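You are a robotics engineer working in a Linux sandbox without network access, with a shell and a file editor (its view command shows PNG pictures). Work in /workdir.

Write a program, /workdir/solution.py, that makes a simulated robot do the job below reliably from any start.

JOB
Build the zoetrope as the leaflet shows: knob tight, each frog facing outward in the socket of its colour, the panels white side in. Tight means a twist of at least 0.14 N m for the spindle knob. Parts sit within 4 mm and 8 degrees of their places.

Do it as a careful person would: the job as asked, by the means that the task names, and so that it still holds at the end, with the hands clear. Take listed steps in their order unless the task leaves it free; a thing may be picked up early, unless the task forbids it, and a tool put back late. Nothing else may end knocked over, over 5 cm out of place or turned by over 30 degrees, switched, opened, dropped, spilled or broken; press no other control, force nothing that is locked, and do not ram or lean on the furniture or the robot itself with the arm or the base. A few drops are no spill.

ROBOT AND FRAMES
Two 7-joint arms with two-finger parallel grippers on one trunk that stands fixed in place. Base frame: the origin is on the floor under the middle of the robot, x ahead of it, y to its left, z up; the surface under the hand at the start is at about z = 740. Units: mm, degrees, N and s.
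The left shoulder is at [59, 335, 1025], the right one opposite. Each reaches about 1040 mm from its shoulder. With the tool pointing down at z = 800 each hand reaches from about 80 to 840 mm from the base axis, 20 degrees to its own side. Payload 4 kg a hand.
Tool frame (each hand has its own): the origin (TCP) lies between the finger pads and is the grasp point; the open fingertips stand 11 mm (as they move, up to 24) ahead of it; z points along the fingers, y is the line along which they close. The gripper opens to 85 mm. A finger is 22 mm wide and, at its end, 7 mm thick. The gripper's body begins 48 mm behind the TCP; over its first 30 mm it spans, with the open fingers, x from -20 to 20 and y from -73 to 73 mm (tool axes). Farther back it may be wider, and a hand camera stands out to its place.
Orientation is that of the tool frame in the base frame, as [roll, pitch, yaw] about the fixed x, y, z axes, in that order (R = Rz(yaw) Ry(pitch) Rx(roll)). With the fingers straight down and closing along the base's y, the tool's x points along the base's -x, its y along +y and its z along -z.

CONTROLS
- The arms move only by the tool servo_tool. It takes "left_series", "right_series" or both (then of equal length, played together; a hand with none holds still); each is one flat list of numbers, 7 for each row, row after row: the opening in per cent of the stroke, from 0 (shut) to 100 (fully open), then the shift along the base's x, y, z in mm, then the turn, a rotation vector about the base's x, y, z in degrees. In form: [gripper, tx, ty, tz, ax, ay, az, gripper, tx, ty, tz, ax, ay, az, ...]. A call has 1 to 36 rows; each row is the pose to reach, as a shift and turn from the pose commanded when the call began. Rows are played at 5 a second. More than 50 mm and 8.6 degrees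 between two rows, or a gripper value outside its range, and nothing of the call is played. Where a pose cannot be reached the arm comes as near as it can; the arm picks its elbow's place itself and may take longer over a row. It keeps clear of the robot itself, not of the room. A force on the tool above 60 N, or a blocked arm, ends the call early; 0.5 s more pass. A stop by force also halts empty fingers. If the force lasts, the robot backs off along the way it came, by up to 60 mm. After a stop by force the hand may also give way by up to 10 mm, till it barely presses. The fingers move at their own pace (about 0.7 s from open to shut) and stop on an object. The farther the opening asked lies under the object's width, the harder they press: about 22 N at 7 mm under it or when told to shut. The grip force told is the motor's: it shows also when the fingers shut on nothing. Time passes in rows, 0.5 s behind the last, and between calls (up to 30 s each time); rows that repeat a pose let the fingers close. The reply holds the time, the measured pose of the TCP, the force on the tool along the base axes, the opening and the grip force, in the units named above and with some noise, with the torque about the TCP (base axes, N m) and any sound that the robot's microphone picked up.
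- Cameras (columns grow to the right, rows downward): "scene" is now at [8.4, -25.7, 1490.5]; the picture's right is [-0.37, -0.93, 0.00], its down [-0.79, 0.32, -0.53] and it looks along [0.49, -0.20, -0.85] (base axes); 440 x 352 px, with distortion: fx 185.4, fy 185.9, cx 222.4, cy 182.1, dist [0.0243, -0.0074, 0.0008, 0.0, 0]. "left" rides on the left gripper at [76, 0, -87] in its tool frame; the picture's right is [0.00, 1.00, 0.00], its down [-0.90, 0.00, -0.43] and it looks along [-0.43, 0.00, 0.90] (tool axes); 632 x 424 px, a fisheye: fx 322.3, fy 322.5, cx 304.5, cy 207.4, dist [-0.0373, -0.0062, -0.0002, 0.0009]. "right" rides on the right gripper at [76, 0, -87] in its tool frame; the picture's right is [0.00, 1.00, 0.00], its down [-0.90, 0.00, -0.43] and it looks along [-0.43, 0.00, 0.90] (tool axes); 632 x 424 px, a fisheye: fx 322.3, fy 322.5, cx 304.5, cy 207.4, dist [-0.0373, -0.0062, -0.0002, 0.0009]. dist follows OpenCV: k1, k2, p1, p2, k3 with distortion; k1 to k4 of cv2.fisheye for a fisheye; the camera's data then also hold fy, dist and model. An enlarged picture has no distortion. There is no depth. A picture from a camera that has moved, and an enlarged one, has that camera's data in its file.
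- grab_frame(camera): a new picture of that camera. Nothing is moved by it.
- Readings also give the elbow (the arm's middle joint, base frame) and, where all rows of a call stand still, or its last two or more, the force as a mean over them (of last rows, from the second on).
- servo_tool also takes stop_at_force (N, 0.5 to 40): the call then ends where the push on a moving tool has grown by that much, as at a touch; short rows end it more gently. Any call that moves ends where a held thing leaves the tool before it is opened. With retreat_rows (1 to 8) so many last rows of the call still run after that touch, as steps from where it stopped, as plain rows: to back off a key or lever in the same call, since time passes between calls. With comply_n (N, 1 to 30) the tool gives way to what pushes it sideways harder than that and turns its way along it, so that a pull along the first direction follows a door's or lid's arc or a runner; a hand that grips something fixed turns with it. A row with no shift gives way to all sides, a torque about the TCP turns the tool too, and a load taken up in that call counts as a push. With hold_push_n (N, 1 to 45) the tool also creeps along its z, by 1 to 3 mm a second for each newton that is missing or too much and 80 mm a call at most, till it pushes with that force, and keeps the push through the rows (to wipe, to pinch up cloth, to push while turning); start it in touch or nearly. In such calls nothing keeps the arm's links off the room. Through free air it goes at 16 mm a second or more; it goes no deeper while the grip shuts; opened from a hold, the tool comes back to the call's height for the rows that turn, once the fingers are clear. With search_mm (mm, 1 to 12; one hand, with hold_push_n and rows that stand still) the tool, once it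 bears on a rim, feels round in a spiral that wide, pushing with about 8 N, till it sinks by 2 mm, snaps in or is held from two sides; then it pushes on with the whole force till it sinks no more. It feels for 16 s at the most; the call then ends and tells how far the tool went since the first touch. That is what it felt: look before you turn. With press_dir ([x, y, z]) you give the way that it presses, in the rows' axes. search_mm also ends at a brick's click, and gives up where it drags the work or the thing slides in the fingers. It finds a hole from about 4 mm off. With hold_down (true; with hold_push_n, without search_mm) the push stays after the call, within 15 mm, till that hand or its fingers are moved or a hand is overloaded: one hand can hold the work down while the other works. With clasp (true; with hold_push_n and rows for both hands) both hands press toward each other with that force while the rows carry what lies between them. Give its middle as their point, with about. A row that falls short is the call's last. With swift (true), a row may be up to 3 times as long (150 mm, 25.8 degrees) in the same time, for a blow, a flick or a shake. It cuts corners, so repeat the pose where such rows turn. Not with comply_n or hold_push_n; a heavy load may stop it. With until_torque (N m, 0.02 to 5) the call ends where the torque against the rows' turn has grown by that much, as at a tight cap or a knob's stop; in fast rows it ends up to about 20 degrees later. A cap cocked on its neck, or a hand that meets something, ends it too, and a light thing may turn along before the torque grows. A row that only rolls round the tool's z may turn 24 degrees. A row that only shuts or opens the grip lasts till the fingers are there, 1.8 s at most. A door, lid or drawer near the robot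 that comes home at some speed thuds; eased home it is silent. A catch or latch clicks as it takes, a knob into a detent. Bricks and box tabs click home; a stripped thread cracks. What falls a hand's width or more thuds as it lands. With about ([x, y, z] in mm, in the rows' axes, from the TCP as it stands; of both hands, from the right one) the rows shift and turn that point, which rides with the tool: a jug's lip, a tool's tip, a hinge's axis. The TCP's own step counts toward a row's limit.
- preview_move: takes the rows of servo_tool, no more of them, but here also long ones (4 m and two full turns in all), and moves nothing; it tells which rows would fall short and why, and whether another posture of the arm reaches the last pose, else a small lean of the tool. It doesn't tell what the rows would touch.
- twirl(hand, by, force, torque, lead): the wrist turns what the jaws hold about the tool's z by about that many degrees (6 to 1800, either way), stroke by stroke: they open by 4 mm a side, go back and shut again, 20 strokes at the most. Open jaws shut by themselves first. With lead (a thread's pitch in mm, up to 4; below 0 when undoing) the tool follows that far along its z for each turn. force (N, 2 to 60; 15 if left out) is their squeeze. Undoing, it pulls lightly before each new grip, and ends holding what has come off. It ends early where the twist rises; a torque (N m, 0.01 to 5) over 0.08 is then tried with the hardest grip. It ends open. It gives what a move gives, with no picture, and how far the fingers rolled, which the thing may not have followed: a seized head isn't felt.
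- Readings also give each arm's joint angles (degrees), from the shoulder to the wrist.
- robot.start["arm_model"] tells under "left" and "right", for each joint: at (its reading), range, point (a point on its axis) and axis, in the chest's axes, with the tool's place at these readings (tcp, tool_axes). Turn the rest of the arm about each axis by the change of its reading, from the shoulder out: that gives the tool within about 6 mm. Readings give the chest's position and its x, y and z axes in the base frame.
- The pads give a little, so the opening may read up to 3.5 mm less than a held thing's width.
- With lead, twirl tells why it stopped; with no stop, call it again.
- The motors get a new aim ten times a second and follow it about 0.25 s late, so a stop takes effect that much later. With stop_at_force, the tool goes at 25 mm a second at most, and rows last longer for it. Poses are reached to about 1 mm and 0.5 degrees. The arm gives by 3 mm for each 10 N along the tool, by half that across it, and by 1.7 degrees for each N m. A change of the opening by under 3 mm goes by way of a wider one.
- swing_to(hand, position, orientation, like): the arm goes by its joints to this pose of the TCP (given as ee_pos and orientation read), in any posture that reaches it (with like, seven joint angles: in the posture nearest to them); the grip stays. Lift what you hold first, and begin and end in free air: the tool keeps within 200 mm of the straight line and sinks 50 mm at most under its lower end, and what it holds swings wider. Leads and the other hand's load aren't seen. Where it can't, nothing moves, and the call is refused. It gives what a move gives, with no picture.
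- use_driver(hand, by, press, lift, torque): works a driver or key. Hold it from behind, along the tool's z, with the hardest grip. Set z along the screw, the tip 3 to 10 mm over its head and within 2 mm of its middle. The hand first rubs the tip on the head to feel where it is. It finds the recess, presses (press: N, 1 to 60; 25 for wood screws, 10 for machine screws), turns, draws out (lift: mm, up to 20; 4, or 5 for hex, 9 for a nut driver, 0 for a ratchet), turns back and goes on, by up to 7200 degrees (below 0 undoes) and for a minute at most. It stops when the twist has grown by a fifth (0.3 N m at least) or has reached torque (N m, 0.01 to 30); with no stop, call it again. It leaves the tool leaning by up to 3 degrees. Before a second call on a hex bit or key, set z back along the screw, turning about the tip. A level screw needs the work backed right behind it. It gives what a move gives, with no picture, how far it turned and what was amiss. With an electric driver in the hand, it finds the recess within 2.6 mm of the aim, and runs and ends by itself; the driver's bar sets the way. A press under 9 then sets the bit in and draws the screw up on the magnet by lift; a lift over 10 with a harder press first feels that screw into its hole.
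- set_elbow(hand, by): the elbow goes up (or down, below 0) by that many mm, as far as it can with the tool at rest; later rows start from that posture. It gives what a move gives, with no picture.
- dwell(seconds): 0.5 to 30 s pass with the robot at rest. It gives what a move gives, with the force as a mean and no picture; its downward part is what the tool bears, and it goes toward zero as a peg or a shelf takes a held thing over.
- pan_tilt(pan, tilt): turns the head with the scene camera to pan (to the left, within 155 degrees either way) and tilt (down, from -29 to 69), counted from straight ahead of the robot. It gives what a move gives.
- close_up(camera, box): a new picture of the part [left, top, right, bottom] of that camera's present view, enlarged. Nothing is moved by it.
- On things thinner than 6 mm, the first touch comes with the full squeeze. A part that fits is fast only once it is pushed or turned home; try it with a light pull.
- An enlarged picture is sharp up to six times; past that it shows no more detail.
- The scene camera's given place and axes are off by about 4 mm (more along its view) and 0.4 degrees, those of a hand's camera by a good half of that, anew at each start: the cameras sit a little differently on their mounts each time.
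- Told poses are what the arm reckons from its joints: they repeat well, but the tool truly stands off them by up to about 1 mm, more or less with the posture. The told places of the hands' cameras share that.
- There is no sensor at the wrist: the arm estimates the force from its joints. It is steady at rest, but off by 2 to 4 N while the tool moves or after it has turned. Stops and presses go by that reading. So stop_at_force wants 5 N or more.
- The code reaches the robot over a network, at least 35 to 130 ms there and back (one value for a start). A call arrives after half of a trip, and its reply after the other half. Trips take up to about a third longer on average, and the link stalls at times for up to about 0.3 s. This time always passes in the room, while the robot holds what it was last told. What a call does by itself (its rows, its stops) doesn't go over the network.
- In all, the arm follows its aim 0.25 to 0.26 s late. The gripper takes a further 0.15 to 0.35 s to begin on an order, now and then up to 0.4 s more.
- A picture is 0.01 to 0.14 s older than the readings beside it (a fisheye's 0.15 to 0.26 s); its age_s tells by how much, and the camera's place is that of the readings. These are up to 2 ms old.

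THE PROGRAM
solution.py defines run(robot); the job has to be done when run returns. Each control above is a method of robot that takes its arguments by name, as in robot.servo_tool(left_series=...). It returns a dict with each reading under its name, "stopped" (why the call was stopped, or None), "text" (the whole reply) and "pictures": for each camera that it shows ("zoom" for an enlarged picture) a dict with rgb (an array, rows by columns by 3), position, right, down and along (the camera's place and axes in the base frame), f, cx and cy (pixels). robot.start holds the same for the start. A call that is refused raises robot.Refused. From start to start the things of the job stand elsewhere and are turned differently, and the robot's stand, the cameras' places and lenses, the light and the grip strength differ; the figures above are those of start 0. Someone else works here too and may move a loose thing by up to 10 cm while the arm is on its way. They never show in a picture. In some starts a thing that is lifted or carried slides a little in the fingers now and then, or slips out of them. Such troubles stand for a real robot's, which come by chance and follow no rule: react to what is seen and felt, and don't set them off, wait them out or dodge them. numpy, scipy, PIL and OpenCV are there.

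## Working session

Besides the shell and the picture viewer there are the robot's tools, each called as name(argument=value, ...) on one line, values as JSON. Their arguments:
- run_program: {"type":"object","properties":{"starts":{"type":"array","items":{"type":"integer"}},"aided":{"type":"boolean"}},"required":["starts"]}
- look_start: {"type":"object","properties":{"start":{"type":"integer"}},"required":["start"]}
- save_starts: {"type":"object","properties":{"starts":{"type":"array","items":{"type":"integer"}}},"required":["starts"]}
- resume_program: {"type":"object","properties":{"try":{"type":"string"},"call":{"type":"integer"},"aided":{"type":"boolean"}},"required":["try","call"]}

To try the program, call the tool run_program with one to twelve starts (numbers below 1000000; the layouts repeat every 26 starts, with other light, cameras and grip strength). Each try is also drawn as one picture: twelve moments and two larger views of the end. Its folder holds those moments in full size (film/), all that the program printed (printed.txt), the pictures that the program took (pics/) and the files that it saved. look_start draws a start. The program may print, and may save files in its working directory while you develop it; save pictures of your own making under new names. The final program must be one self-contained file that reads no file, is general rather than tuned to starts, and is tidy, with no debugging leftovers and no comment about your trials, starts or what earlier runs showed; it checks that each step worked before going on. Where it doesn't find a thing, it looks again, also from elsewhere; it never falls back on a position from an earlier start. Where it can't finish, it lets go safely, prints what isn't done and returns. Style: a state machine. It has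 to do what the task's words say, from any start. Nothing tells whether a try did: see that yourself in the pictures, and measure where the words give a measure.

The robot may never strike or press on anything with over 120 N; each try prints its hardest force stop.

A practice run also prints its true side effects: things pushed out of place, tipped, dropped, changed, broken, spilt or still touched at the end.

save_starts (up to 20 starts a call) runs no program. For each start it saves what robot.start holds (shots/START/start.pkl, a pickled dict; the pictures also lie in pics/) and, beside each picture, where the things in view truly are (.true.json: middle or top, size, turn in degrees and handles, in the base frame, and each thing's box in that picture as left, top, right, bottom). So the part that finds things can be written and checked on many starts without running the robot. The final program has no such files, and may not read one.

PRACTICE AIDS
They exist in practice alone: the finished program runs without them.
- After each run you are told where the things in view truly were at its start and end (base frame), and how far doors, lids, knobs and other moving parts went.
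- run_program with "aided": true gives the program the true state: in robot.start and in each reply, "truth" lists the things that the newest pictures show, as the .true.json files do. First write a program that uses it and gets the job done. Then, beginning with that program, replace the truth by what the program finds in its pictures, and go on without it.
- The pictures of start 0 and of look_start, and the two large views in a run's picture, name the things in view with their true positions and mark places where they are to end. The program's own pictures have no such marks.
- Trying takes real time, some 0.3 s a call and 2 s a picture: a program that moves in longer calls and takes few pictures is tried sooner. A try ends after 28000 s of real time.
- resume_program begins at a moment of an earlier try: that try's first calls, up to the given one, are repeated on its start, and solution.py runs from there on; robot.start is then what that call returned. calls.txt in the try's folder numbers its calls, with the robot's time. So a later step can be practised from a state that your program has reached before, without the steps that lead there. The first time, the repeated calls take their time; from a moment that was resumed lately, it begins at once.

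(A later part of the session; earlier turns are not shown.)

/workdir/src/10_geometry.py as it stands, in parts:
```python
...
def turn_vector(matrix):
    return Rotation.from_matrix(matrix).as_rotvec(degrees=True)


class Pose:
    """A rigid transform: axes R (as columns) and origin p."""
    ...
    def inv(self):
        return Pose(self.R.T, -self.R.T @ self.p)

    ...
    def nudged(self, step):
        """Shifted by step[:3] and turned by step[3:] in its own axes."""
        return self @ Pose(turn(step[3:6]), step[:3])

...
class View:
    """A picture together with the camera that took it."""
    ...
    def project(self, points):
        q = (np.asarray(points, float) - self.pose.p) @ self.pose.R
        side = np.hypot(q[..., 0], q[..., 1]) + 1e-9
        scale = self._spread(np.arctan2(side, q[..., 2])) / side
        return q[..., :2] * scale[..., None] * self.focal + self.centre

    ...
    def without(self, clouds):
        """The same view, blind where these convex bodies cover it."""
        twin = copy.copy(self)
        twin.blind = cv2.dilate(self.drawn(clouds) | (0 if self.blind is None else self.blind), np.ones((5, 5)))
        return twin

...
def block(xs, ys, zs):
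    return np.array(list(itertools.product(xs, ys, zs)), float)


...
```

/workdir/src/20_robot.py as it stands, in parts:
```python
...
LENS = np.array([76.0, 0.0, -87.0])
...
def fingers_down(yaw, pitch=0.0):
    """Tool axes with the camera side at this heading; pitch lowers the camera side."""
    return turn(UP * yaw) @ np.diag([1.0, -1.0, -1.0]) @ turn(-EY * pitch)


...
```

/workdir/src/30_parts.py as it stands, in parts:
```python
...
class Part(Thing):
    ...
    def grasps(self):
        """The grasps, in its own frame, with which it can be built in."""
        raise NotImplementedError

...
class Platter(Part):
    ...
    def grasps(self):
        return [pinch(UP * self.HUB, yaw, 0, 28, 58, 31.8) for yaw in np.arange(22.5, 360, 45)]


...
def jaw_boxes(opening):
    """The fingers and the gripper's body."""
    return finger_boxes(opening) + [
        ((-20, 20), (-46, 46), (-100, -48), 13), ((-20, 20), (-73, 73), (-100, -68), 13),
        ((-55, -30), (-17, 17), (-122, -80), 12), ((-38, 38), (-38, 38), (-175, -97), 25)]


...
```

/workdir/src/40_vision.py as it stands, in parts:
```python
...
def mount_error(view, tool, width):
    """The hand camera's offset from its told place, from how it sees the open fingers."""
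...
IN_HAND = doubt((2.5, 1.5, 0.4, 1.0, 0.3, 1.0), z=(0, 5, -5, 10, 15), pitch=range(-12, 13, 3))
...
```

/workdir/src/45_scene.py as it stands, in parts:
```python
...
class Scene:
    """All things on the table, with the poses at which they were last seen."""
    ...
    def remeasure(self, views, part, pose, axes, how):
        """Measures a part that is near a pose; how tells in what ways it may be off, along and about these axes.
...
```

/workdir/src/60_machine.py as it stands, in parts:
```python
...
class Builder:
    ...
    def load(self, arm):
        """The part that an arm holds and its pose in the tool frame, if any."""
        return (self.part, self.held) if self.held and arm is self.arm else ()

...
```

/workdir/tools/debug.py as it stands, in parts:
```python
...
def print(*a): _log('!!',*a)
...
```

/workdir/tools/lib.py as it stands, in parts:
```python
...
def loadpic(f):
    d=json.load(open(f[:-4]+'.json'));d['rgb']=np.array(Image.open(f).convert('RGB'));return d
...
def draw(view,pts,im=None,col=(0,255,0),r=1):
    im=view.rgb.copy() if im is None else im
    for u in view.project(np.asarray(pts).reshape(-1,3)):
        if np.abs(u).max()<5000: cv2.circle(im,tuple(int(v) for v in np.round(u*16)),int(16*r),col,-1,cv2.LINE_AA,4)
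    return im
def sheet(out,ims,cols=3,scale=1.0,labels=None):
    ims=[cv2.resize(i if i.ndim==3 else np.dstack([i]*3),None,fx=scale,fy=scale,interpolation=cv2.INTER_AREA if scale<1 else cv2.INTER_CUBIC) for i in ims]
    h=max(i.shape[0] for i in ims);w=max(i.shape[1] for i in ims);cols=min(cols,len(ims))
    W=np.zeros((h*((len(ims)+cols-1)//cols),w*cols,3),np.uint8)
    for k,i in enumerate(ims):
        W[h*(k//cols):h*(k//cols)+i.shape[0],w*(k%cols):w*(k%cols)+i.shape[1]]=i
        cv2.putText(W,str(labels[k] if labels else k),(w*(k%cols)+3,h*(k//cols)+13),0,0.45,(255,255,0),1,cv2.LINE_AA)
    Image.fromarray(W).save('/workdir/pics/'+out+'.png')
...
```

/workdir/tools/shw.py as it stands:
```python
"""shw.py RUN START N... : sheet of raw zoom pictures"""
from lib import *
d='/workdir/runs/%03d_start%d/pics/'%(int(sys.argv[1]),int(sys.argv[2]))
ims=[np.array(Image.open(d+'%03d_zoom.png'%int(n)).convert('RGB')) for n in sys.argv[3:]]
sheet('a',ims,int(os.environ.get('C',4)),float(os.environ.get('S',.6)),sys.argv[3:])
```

```bash
cd /workdir/tools; C=4 S=0.75 python3 shw.py 36 168 538 541 547 554 560 566 572 578 580 581 590 591; sed -n 494,547p ../runs/036_start168/calls.txt | tr '\n' ';'
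```

```text
494 971.8 s close_up;495 972.4 s close_up;496 974.4 s servo_tool;497 974.5 s close_up;498 975.0 s close_up;499 977.1 s servo_tool;500 978.1 s servo_tool;501 979.2 s servo_tool;502 983.3 s servo_tool;503 985.3 s servo_tool;504 985.4 s close_up;505 989.0 s servo_tool;506 990.0 s servo_tool;507 991.0 s servo_tool;508 994.3 s servo_tool;509 996.4 s servo_tool;510 996.6 s close_up;511 998.6 s servo_tool;512 999.6 s servo_tool;513 1000.7 s servo_tool;514 1003.2 s servo_tool;515 1005.7 s servo_tool;516 1005.8 s close_up;517 1008.1 s servo_tool;518 1009.1 s servo_tool;519 1010.2 s servo_tool;520 1012.8 s servo_tool;521 1014.8 s servo_tool;522 1015.0 s close_up;523 1017.0 s servo_tool;524 1018.0 s servo_tool;525 1019.3 s servo_tool;526 1022.0 s servo_tool;527 1024.3 s servo_tool;528 1024.5 s close_up;529 1027.5 s servo_tool;530 1029.6 s servo_tool;531 1029.9 s preview_move;532 1034.2 s servo_tool;533 1034.3 s close_up;534 1036.9 s close_up;535 1039.8 s servo_tool;536 1039.9 s close_up;537 1040.5 s close_up;538 1042.8 s servo_tool;539 1043.8 s servo_tool;540 1044.9 s servo_tool;541 1051.7 s servo_tool;542 1053.5 s servo_tool;543 1055.3 s servo_tool;544 1057.0 s servo_tool;545 1057.1 s close_up;546 1058.1 s close_up;547 1060.9 s servo_tool;
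```

View /workdir/pics/a.png

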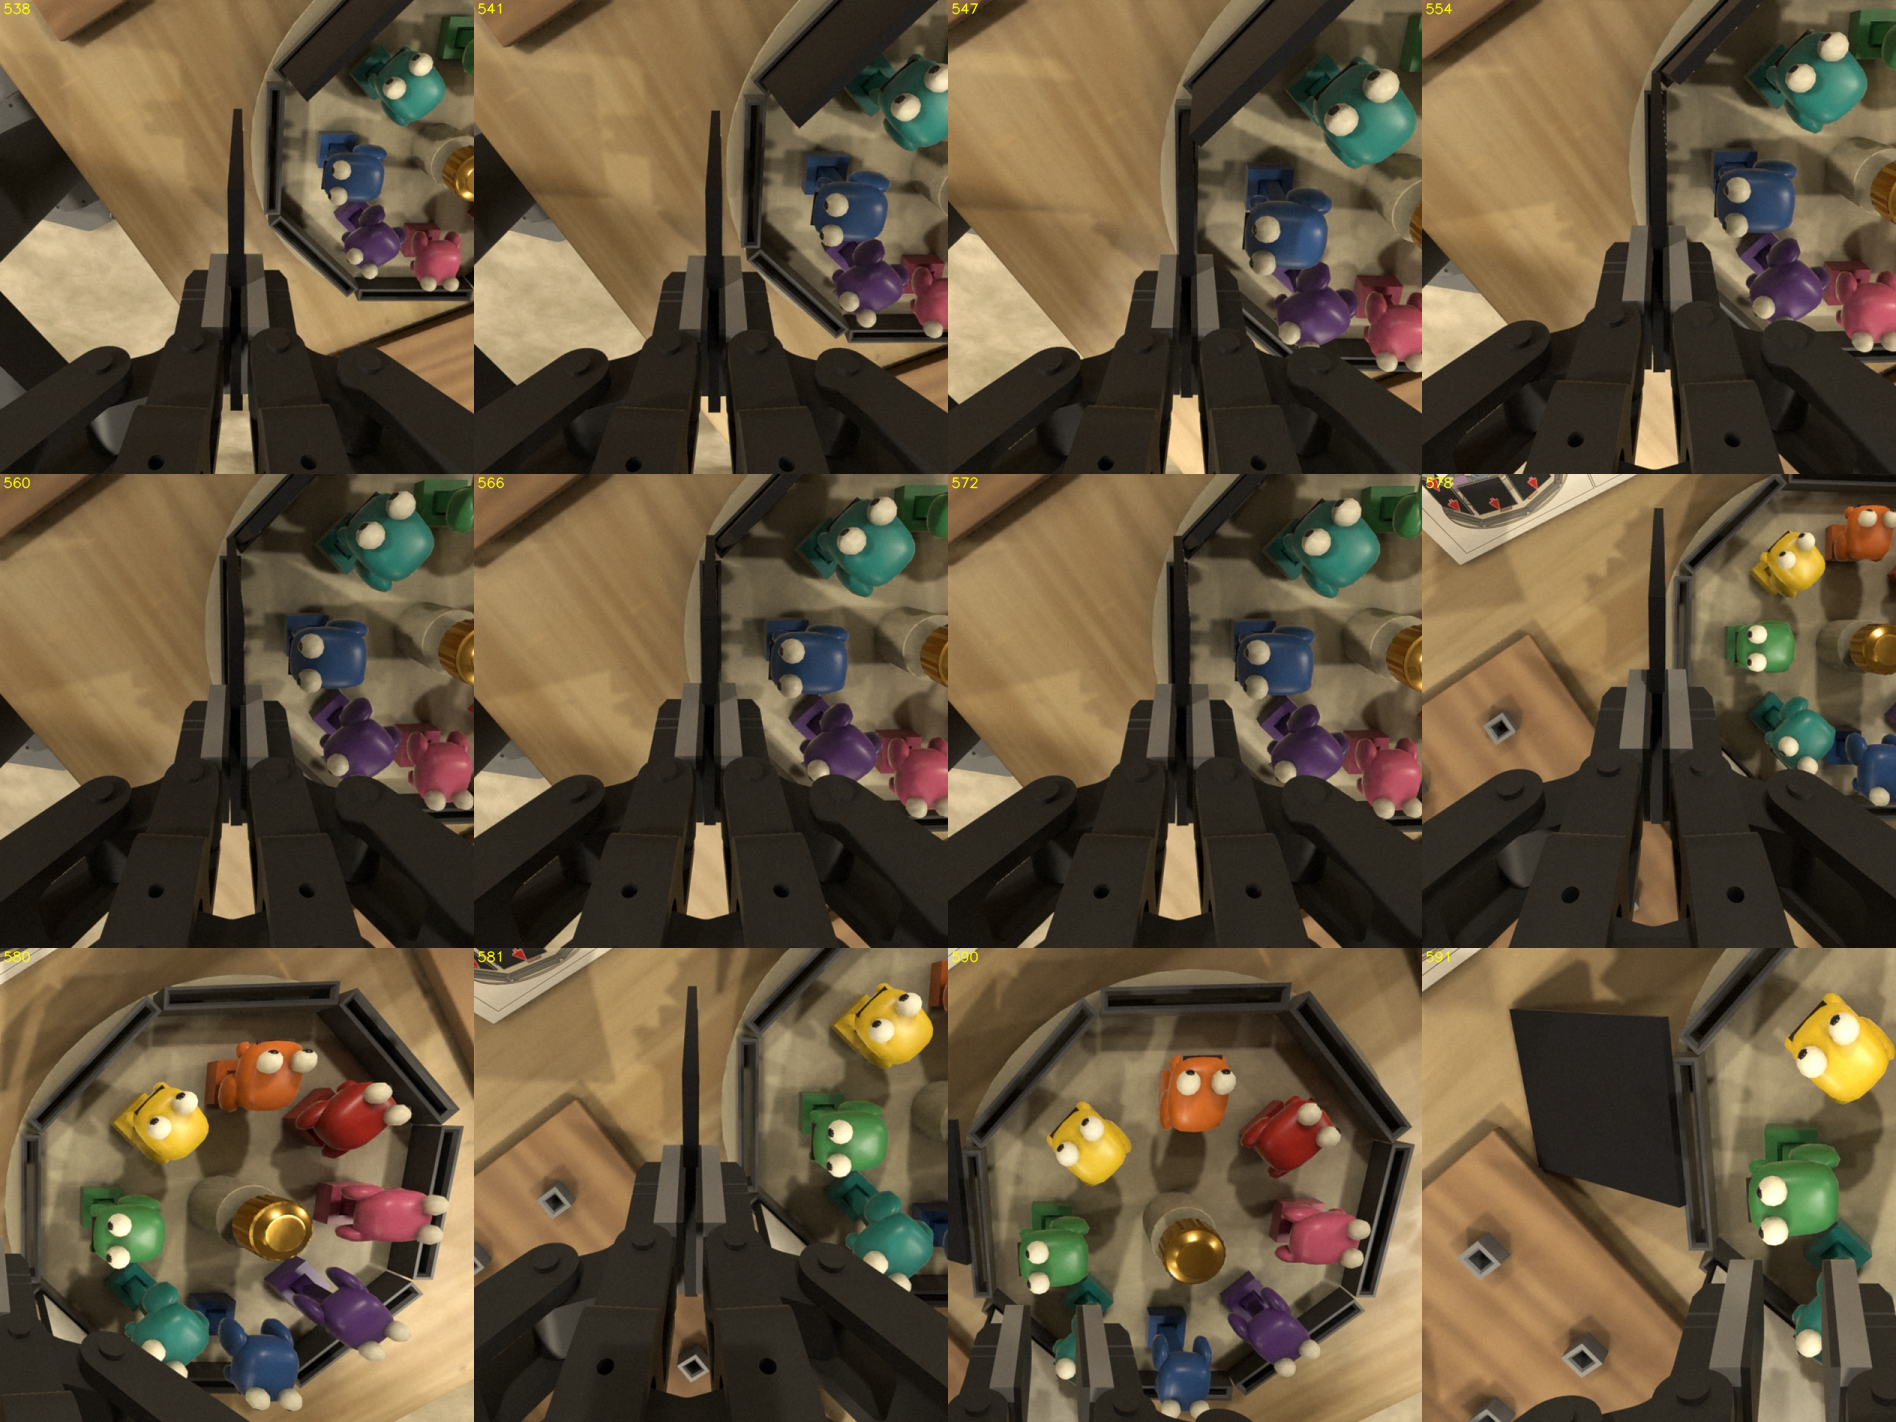

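```bash
cd /workdir; ls runs/036_start168/pics | sed -n '1,20p' | tr '\n' ' '; ls runs/036_start168/pics | grep -E '^5[2-9][0-9]_' | tr '\n' ' '; cat runs/036_start168/pics/578_zoom.json; cat tools/lib.py | head -60
```

```text
000_left.json 000_left.png 000_right.json 000_right.png 000_scene.json 000_scene.png 001_left.json 001_left.png 005_left.json 005_left.png 006_left.json 006_left.png 007_right.json 007_right.png 013_right.json 013_right.png 014_right.json 014_right.png 016_scene.json 016_scene.png 520_zoom.json 520_zoom.png 523_zoom.json 523_zoom.png 525_zoom.json 525_zoom.png 529_zoom.json 529_zoom.png 537_zoom.json 537_zoom.png 538_zoom.json 538_zoom.png 540_zoom.json 540_zoom.png 541_zoom.json 541_zoom.png 547_zoom.json 547_zoom.png 554_zoom.json 554_zoom.png 560_zoom.json 560_zoom.png 566_zoom.json 566_zoom.png 572_zoom.json 572_zoom.png 577_zoom.json 577_zoom.png 578_zoom.json 578_zoom.png 580_zoom.json 580_zoom.png 581_zoom.json 581_zoom.png 590_zoom.json 590_zoom.png 591_zoom.json 591_zoom.png 595_zoom.json 595_zoom.png 597_zoom.json 597_zoom.png 598_zoom.json 598_zoom.png {"position": [671.6, 17.7, 1068.5], "right": [-0.563, -0.825, 0.0482], "down": [-0.8256, 0.564, 0.0098], "along": [-0.0353, -0.0343, -0.9988], "f": 604.8, "cx": 321.4, "cy": 205.7, "age_s": 0.178}import glob,json,sys,os,pickle,time
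for _f in sorted(glob.glob('/workdir/src/*.py')): exec(compile(open(_f).read(),_f,'exec'))
from PIL import Image
np.set_printoptions(precision=2,suppress=True,linewidth=170)
def loadpic(f):
    d=json.load(open(f[:-4]+'.json'));d['rgb']=np.array(Image.open(f).convert('RGB'));return d
def rundir(n): return glob.glob('/workdir/runs/%03d_*'%n)[0]
def zooms(n): return sorted(glob.glob(rundir(n)+'/pics/*zoom.png'),key=lambda f:int(os.path.basename(f).split('_')[0]))
def draw(view,pts,im=None,col=(0,255,0),r=1):
    im=view.rgb.copy() if im is None else im
    for u in view.project(np.asarray(pts).reshape(-1,3)):
        if np.abs(u).max()<5000: cv2.circle(im,tuple(int(v) for v in np.round(u*16)),int(16*r),col,-1,cv2.LINE_AA,4)
    return im
def sheet(out,ims,cols=3,scale=1.0,labels=None):
    ims=[cv2.resize(i if i.ndim==3 else np.dstack([i]*3),None,fx=scale,fy=scale,interpolation=cv2.INTER_AREA if scale<1 else cv2.INTER_CUBIC) for i in ims]
    h=max(i.shape[0] for i in ims);w=max(i.shape[1] for i in ims);cols=min(cols,len(ims))
    W=np.zeros((h*((len(ims)+cols-1)//cols),w*cols,3),np.uint8)
    for k,i in enumerate(ims):
        W[h*(k//cols):h*(k//cols)+i.shape[0],w*(k%cols):w*(k%cols)+i.shape[1]]=i
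        cv2.putText(W,str(labels[k] if labels else k),(w*(k%cols)+3,h*(k//cols)+13),0,0.45,(255,255,0),1,cv2.LINE_AA)
    Image.fromarray(W).save('/workdir/pics/'+out+'.png')
def dataset(n=14):
    for d in sorted(glob.glob('/workdir/runs/%03d_*'%n)):
        Z=sorted(glob.glob(d+'/pics/*zoom.png'));D=pickle.load(open(d+'/data.pkl','rb'));D['dir']=d;D['start']=int(d.split('start')[1]);D['Z']=Z
        D['view']=lambda i,D=D:View(loadpic(D['Z'][i]),Pose(*D['cal'][D['log'][i][1]][:2]) if D['log'][i][1]!='scene' else Pose())
        yield D
HT={43:0,53:1,65:2,75:3,79:4,72:5,60:6,48:7}
def allviews(): return pickle.load(open('/tmp/views.pkl','rb'))
def V(d): return View({**d['pic'],'rgb':np.array(Image.open(d['file']).convert('RGB'))},Pose(*d['err']))
def TOOL(d): return Pose(Rotation.from_euler('xyz',d['tool'][0],degrees=True).as_matrix(),d['tool'][1])
```

```bash
cd /workdir; sed -n 1,469p src/10*.py | grep -n "def fit_pose" -A75
```

```text
385:def fit_pose(views, edges, pose, reaches, prior=FREE, frame=None, tolerance=0.3):
386-    """Refines the pose of a rigid thing. edges(pose, view) gives its edges in its own frame.
387-
388-    prior tells how firmly it is held along and about the axes of frame, else of its own.
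389-    """
390-    frame = frame or pose
391-    inside = frame.inv() @ pose
392-    step, share = np.zeros(6), 0.0
393-    for reach in reaches:
394-        own = {view: placed(inside, edges(frame.nudged(step) @ inside, view)) for view in views}
395-        seen = [view for view in views if len(own[view])]
396-        if not seen:
397-            return Fit(pose, 0.0)
398-        step, share = fit_edges(seen, lambda x, view: placed(frame.nudged(x), own[view]), step, reach, prior, tolerance)
399-    return Fit(frame.nudged(step) @ inside, share)
400-
401-
402-@functools.lru_cache(4)
403-def edge_field(view):
404-    """For each pixel, the doubled direction of the edge that runs there; the clearer the edge, the longer it is."""
405-    logs = cv2.GaussianBlur(np.log(view.smooth + 30), (0, 0), 1.0)
406-    slopes = cv2.Sobel(logs, -1, 1, 0) + 1j * cv2.Sobel(logs, -1, 0, 1)
407-    field = -(slopes ** 2).sum(2) / ((abs(slopes) ** 2).sum(2) + 0.08)
408-    return cv2.GaussianBlur(np.dstack([field.real, field.imag]).astype(np.float32), (0, 0), 2.0)
409-
410-
411-def hunt(views, lines, places, yaws, frame=Pose()):
412-    """For each yaw in a frame, the pose at that place where these edges run best along those seen; the best first."""
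413-    fields, found = [edge_field(view) for view in views], []
414-    places = frame(places)
415-    for yaw in yaws:
416-        turned, merit = Pose(frame.R @ turn(UP * yaw)), 0.0
417-        edges = placed(turned, lines)
418-        for view, field in zip(views, fields):
419-            at = view.project(places[:, None] + edges[:, 0])
420-            along = unit(view.project(places[:, None] + edges.sum(1)) - at) @ [1, 1j]
421-            merit = merit + (view.sample(at, field) @ [1, -1j] * along ** 2 * view.shows(at)).real.mean(1)
422-        found.append(Fit(turned.shifted(places[merit.argmax()]), merit.max()))
423-    return [fit.pose for fit in sorted(found, key=lambda fit: -fit.merit)]
424-
425-
426-def solid(xs, ys, zs, rounding=0.0, frame=Pose()):
427-    """A box with rounded upright edges, as one row: axes, middle, half sizes, rounding."""
428-    spans = np.array([xs, ys, zs], float)
429-    return np.r_[frame.R.ravel(), frame(spans.mean(1)), np.ptp(spans, axis=1) / 2, rounding][None]
430-
431-
432-def post(radius, low, high):
433-    return solid((-radius, radius), (-radius, radius), (low, high), radius)
434-
435-
436-def moved(pose, solids):
437-    axes = pose.R @ solids[:, :9].reshape(-1, 3, 3)
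438-    return np.c_[axes.reshape(-1, 9), pose(solids[:, 9:12]), solids[:, 12:]]
439-
440-
441-def distances(solids, points):
442-    """How far each point is from each solid; below 0 it is inside."""
443-    local = (points[None] - solids[:, None, 9:12]) @ solids[:, :9].reshape(-1, 3, 3)
444-    rounding = solids[:, None, 15]
445-    x, y, z = np.moveaxis(np.abs(local) - solids[:, None, 12:15], -1, 0)
446-
447-    def corner(a, b):
448-        return np.hypot(np.maximum(a, 0), np.maximum(b, 0)) + np.minimum(np.maximum(a, b), 0)
449-
450-    return corner(corner(x + rounding, y + rounding) - rounding, z)
451-
452-
453-def balls(xs, ys, zs, radius):
454-    """Balls that fill a box, as rows of centre and radius."""
455-    def spread(low, high):
456-        slack = max(0.0, (high - low) / 2 - radius)
457-        return (low + high) / 2 + np.linspace(-slack, slack, 1 + int(np.ceil(slack / (0.85 * radius) - 0.05)))
458-
459-    centres = block(spread(*xs), spread(*ys), spread(*zs))
460-    return np.c_[centres, np.full(len(centres), radius)]
```

```bash
cd /workdir/tools; cat > /tmp/h.py <<'E'
from lib import *
d='/workdir/runs/036_start168/pics/'
v0=View(loadpic(d+'001_left.png'))
mount=Pose(np.array([[0,1,0],[-0.9,0,-0.43],[-0.43,0,0.9]]).T,LENS)
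S=pickle.load(open(sorted(glob.glob('/workdir/shots/*/start.pkl'))[0],'rb'))
t0=Pose(Rotation.from_euler('xyz',S['left_orientation'],degrees=True).as_matrix(),S['left_ee_pos']);mount=t0.inv()@View(S['pictures']['left']).told
fits=[]
for n in('005','006'):
    v=View(loadpic(d+n+'_left.png'));fits.append(mount_error(v,v.told@mount.inv(),85))
err=Pose().nudged(np.mean([np.r_[f.pose.p,turn_vector(f.pose.R)] for f in fits],0));print([f.merit for f in fits])
sc=Scene();p=sc.panels[6]
def desc(h,h0):
    return 'handle %s pitch %.1f'%(h(p.handle)-h0(p.handle),turn_vector(h.R@h0.R.T)[1])
ims=[];lb=[]
for g in (p.grasps()[0],):
  held=h0=g.tool.inv()
  for n in (538,541,547,554,560,566,572,578,581):
    v=View(loadpic(d+'%d_zoom.png'%n),err);tool=v.told@mount.inv()
    clouds=[tool(block(*(np.linspace(*s,5) for s in b[:3]))) for b in jaw_boxes(3.5)]
    v=v.without(clouds)
    pose,m=sc.remeasure([v],p,tool@held,fingers_down(tool.yaw),IN_HAND)
    if m>.375: held=tool.inv()@pose
    print(n,'tilt %.1f'%tool.tilt,'m%.2f'%m,desc(held,h0))
    im=v.rgb.copy();im=(255*(im/255.)**.5).astype(np.uint8)
    draw(v,pose(p.CORNERS),im,r=1.5)
    c=int(v.project(pose(p.middle)[None])[0,0]);ims.append(im[:,c-45:c+45].copy());lb.append(n)
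sheet('a',ims,9,2,lb)
E
PYTHONPATH=$PYTHONPATH:. python3 /tmp/h.py
```

```text
[0.972972972972973, 1.0]
538 tilt 179.8 m0.89 handle [0.25 0.15 0.37] pitch 0.2
541 tilt 179.7 m0.90 handle [0.34 0.16 0.29] pitch 0.2
547 tilt 179.7 m0.70 handle [-0.11 -0.34  9.33] pitch -6.6
554 tilt 170.2 m0.72 handle [ 3.4  -1.13 12.48] pitch -26.6
560 tilt 167.4 m0.83 handle [ 9.84 -1.53  6.79] pitch -26.6
566 tilt 166.4 m0.64 handle [ 9.54 -0.41  7.37] pitch -28.8
572 tilt 166.6 m0.83 handle [ 7.12 -1.73 17.89] pitch -18.4
578 tilt 155.0 m0.58 handle [14.44 -0.17 19.29] pitch -24.5
581 tilt 166.3 m0.71 handle [16.   -0.12 13.8 ] pitch -32.5
```

View /workdir/pics/a.png

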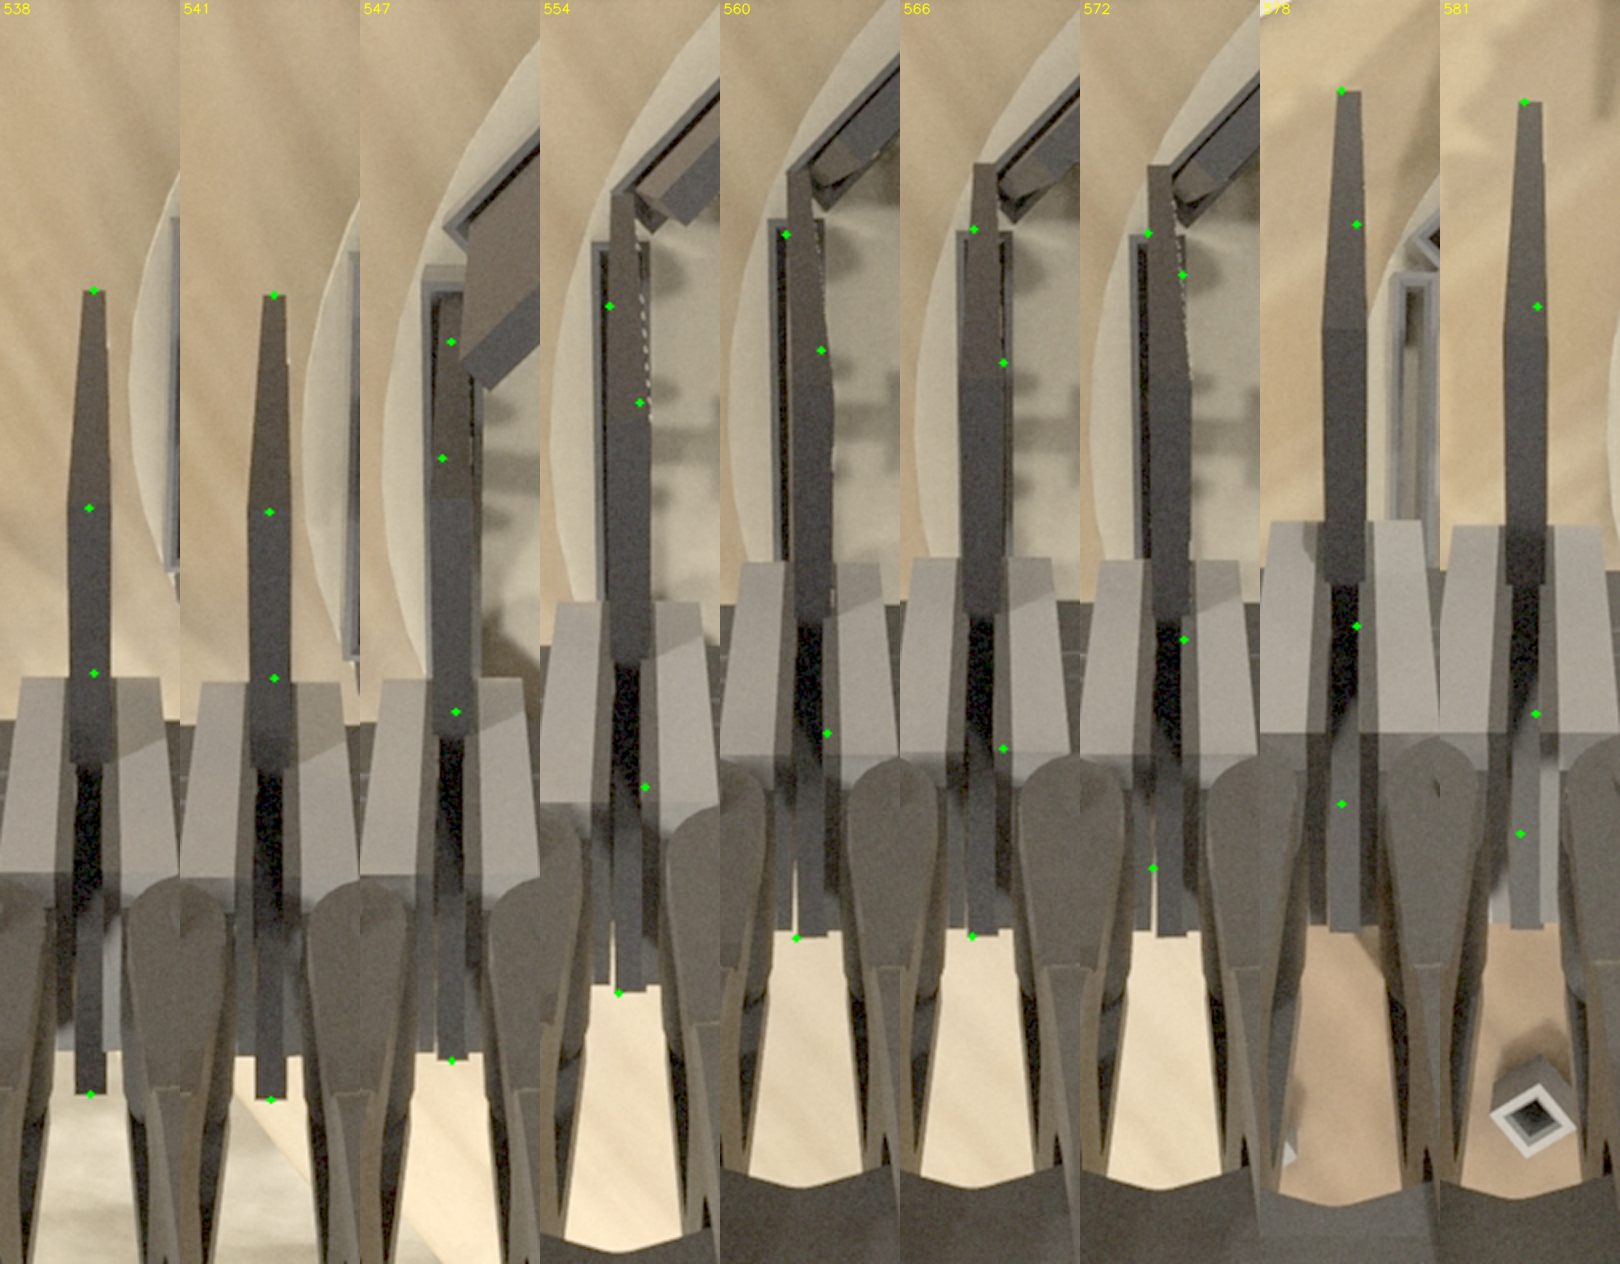

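```bash
cd /workdir/tools; sed -i 's/if m>.375: held=tool.inv()@pose/hh=tool.inv()@pose/; s/desc(held,h0))/desc(hh,h0))/' /tmp/h.py; PYTHONPATH=$PYTHONPATH:. python3 /tmp/h.py
cat > /tmp/i.py <<'E'
import glob,re,collections
C=collections.Counter();L=[]
for f in sorted(glob.glob('/workdir/runs/0[23]*/trace.txt')):
    B=re.split(r'(?m)^== ',open(f).read())[1:]
    for k,b in enumerate(B):
        if re.match(r'\d+ INSERT panel',b):
            n=len(re.findall(r"stop_at_force': ?20",b));looks=b.count(' pic ');ok='!!' not in b
            C[(n,looks,ok)]+=1
            if looks: L.append((f.split('/')[-2],k,n,ok,re.findall(r'refit (m\S+ d\[.*?\] r\[.*?\])',b)[:3],re.findall('!! (.*)',b)))
print(C)
for l in L[-45:]: print(*l)
E
python3 /tmp/i.py | cut -c1-260
```

```text
[0.972972972972973, 1.0]
538 tilt 179.8 m0.89 handle [0.25 0.15 0.37] pitch 0.2
541 tilt 179.7 m0.90 handle [0.25 0.15 0.41] pitch 0.1
547 tilt 179.7 m0.69 handle [-0.53 -0.42  9.95] pitch -7.2
554 tilt 170.2 m0.62 handle [-0.29 -0.18  4.94] pitch 2.5
560 tilt 167.4 m0.62 handle [-1.61 -0.18  7.56] pitch -0.3
566 tilt 166.4 m0.64 handle [-1.5  -0.19  7.42] pitch -0.1
572 tilt 166.6 m0.74 handle [-1.34 -0.03  6.22] pitch 2.0
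578 tilt 155.0 m0.69 handle [-3.02 -0.04  6.9 ] pitch 3.1
581 tilt 166.3 m0.82 handle [-1.43  0.26  6.25] pitch 2.0
Counter({(0, 0, True): 532, (0, 1, True): 16, (0, 1, False): 9, (5, 5, False): 8, (0, 0, False): 4, (2, 2, True): 2, (1, 1, True): 1, (4, 4, True): 1})
020_start0 83 0 True ['m0.69 d[0.  0.  0.2] r[-0.1  0.3  0. ]'] []
020_start0 93 0 True ['m0.82 d[0.1 0.3 0.2] r[0.  0.1 0.2]'] []
020_start0 100 0 True ['m0.64 d[-0.   0.1  0. ] r[-0.2  0.6  0.1]'] []
020_start0 107 0 True ['m0.86 d[-0.1 -0.3 -0.4] r[0.1 1.5 0.1]'] []
020_start0 119 0 True ['m0.51 d[-0.   0.3 -0.6] r[-0.   1.6 -0. ]'] []
020_start0 126 0 True ['m0.70 d[ 0.   0.3 -0.4] r[-0.5  0.5  0.3]'] []
020_start0 133 0 False ['m0.68 d[-0.2 -0.1 -1.1] r[-0.   0.4  0.2]'] ['insert: the panel 7 ended 5 mm above its seat']
020_start0 136 0 False ['m0.91 d[ 0.   0.1 -0.8] r[ 0.1  0.7 -0.1]'] ['insert: the panel 7 ended 9 mm above its seat']
020_start0 139 0 False ['m0.94 d[ 0.3 -0.3  5.3] r[-0.   2.8  0. ]'] ['insert: the panel 7 ended 7 mm above its seat']
020_start0 147 0 False ['m0.90 d[-0.1 -0.  -0.3] r[0.1 0.1 0.2]'] ['insert: the panel 8 ended 9 mm above its seat']
020_start0 150 0 False ['m0.84 d[-0.1  0.1 -0.1] r[0.1 0.3 0.2]'] ['insert: the panel 8 ended 10 mm above its seat']
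020_start0 153 0 False ['m0.78 d[ 0.4 -0.3 -3.8] r[-0.1  3.2  0.1]'] ['insert: the panel 8 ended 12 mm above its seat']
020_start0 158 0 True ['m0.68 d[ 0.1  0.1 -0.3] r[ 0.1 -3.7  0.2]'] []
020_start0 165 0 True ['m0.61 d[ 0.2 -0.1  4.3] r[ 0.1 -8.8  0.1]'] []
020_start15 89 0 True ['m0.60 d[-0.  -0.2  1.1] r[ 0.1 -1.2  0.3]'] []
020_start15 96 0 True ['m0.74 d[-0.1  0.2 -0.1] r[-0.2 -0.   0. ]'] []
020_start15 103 0 True ['m0.67 d[-0.  -0.1  0.5] r[ 0.2 -0.2  0.1]'] []
020_start15 110 0 True ['m0.87 d[ 0.   0.1 -0.1] r[0.  0.2 0.1]'] []
020_start15 117 0 True ['m0.59 d[0.1 0.3 4.6] r[-0.1 -8.6  0.5]'] []
020_start15 126 0 True ['m0.71 d[ 0.  -0.   0.1] r[ 0.1 -0.4 -0.4]'] []
020_start15 133 0 False ['m0.95 d[-0.3  0.1  0.3] r[ 0.  -0.3 -0. ]'] ['insert: the panel 6 ended 8 mm above its seat']
020_start15 136 0 False ['m0.81 d[ 0.6  0.  -2.6] r[-0.   3.7  0.2]'] ['insert: the panel 6 ended 12 mm above its seat']
020_start15 139 0 False ['m0.90 d[ 0.5 -0.1 -3. ] r[-0.1  4.2  0.2]'] ['insert: the panel 6 ended 12 mm above its seat']
020_start15 147 0 True ['m0.77 d[-0.  -0.2 -0.4] r[-0.   0.1  0.1]'] []
020_start15 165 0 True ['m0.51 d[ 0.1 -0.   4.2] r[ 0. -7. -0.]'] []
022_start24 171 5 False ['m0.67 d[ 0.  -0.1  0.6] r[-0.  -0.1 -0.1]', 'm0.72 d[-0.1  0.   1.8] r[-0.1 -4.5  0. ]', 'm0.77 d[-0.  -0.1 -2.5] r[ 0.   4.6 -0. ]'] ['insert: the panel 7 ended 13 mm above its seat']
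022_start24 174 5 False ['m0.65 d[-0.  -0.1 -0.1] r[-0.   0.2 -0. ]', 'm0.61 d[-0.   0.  -0.4] r[ 0.1  0.  -0.1]', 'm0.76 d[ 0.  -0.   0.4] r[-0.1  0.  -0. ]'] ['insert: the panel 7 ended 13 mm above its seat']
023_start61 121 5 False ['m0.85 d[ 0.2 -0.   0.2] r[-0.9  1.  -0. ]', 'm0.73 d[-0.2  0.4  0. ] r[ 0.6 -0.3  0. ]', 'm0.79 d[ 0.3 -0.2 -0.2] r[0.2 0.5 0. ]'] ['insert: the panel 5 ended 19 mm above its seat']
023_start61 124 1 True ['m0.65 d[ 0.4 -0.  -0.8] r[-0.   0.7  0. ]'] []
026_start102 217 2 True ['m0.59 d[ 0.  -0.   8.6] r[-0.5 -3.7  0. ]', 'm0.68 d[-3.2 -3.8 -0.4] r[-2.   2.2  5.4]', 'm0.50 d[ 0.   0.1 -0.2] r[0.1 0.5 0.1]'] []
026_start112 179 5 False ['m0.53 d[-0.2 -0.2 -6.3] r[0.2 5.2 0.2]', 'm0.67 d[-4.  -4.1 -0.2] r[  0.2 -22.   -1.7]', 'm0.57 d[-0.  -0.1  5.5] r[  0.2 -12.3   0. ]'] ['insert: the panel 1 ended 11 mm above its seat']
029_start126 141 2 True ['m0.65 d[-0.1 -0.   0.7] r[ 0.1 -0.5  0.4]', 'm0.74 d[-0.1 -0.1 -0.6] r[ 0.2  0.3 -0.1]'] []
029_start137 159 4 True ['m0.66 d[-0.2  0.2 -2.2] r[-0.   3.4 -0.1]', 'm0.64 d[-0.  -0.3 -0.1] r[-0.1  0.  -0. ]', 'm0.68 d[-0.   0.1  0.7] r[-0.1 -0.6  0.1]'] []
030_start141 218 5 False ['m0.65 d[-0.  -0.   2.8] r[-0.2  1.6 -0. ]', 'm0.59 d[-0.   0.1 -0.3] r[0.1 0.6 0.1]', 'm0.67 d[ 2.3  1.4 -3.2] r[-6.1  2.8 -2. ]'] ['insert: the panel 3 ended 8 mm above its seat']
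030_start141 221 5 False ['m0.65 d[0.  0.1 0.8] r[-0.1  0.8  0.1]', 'm0.61 d[0.  0.1 0.4] r[-0.  -0.7  0.1]', 'm0.70 d[-0.  -0.1 -0.9] r[-0.   0.7 -0.2]'] ['insert: the panel 3 ended 10 mm above its seat']
030_start141 224 5 False ['m0.51 d[ 0.  -0.1  0.2] r[-0.   0.1 -0.2]', 'm0.62 d[ 1.   1.  -3.8] r[ 6.4 -1.1 -3.7]', 'm0.61 d[ 0. -0.  0.] r[-0.   0.2 -0.1]'] ['insert: the panel 3 ended 9 mm above its seat']
030_start149 232 5 False ['m0.64 d[ 0.  -0.1 -0.1] r[-0.2 -0.1  0.2]', 'm0.59 d[ 0.  -0.2  0. ] r[-0.7 -0.7  0.5]', 'm0.56 d[-0.8 -0.8  0.1] r[-0.9  0.9  1.4]'] ['insert: the panel 1 ended 12 mm above its seat']
```

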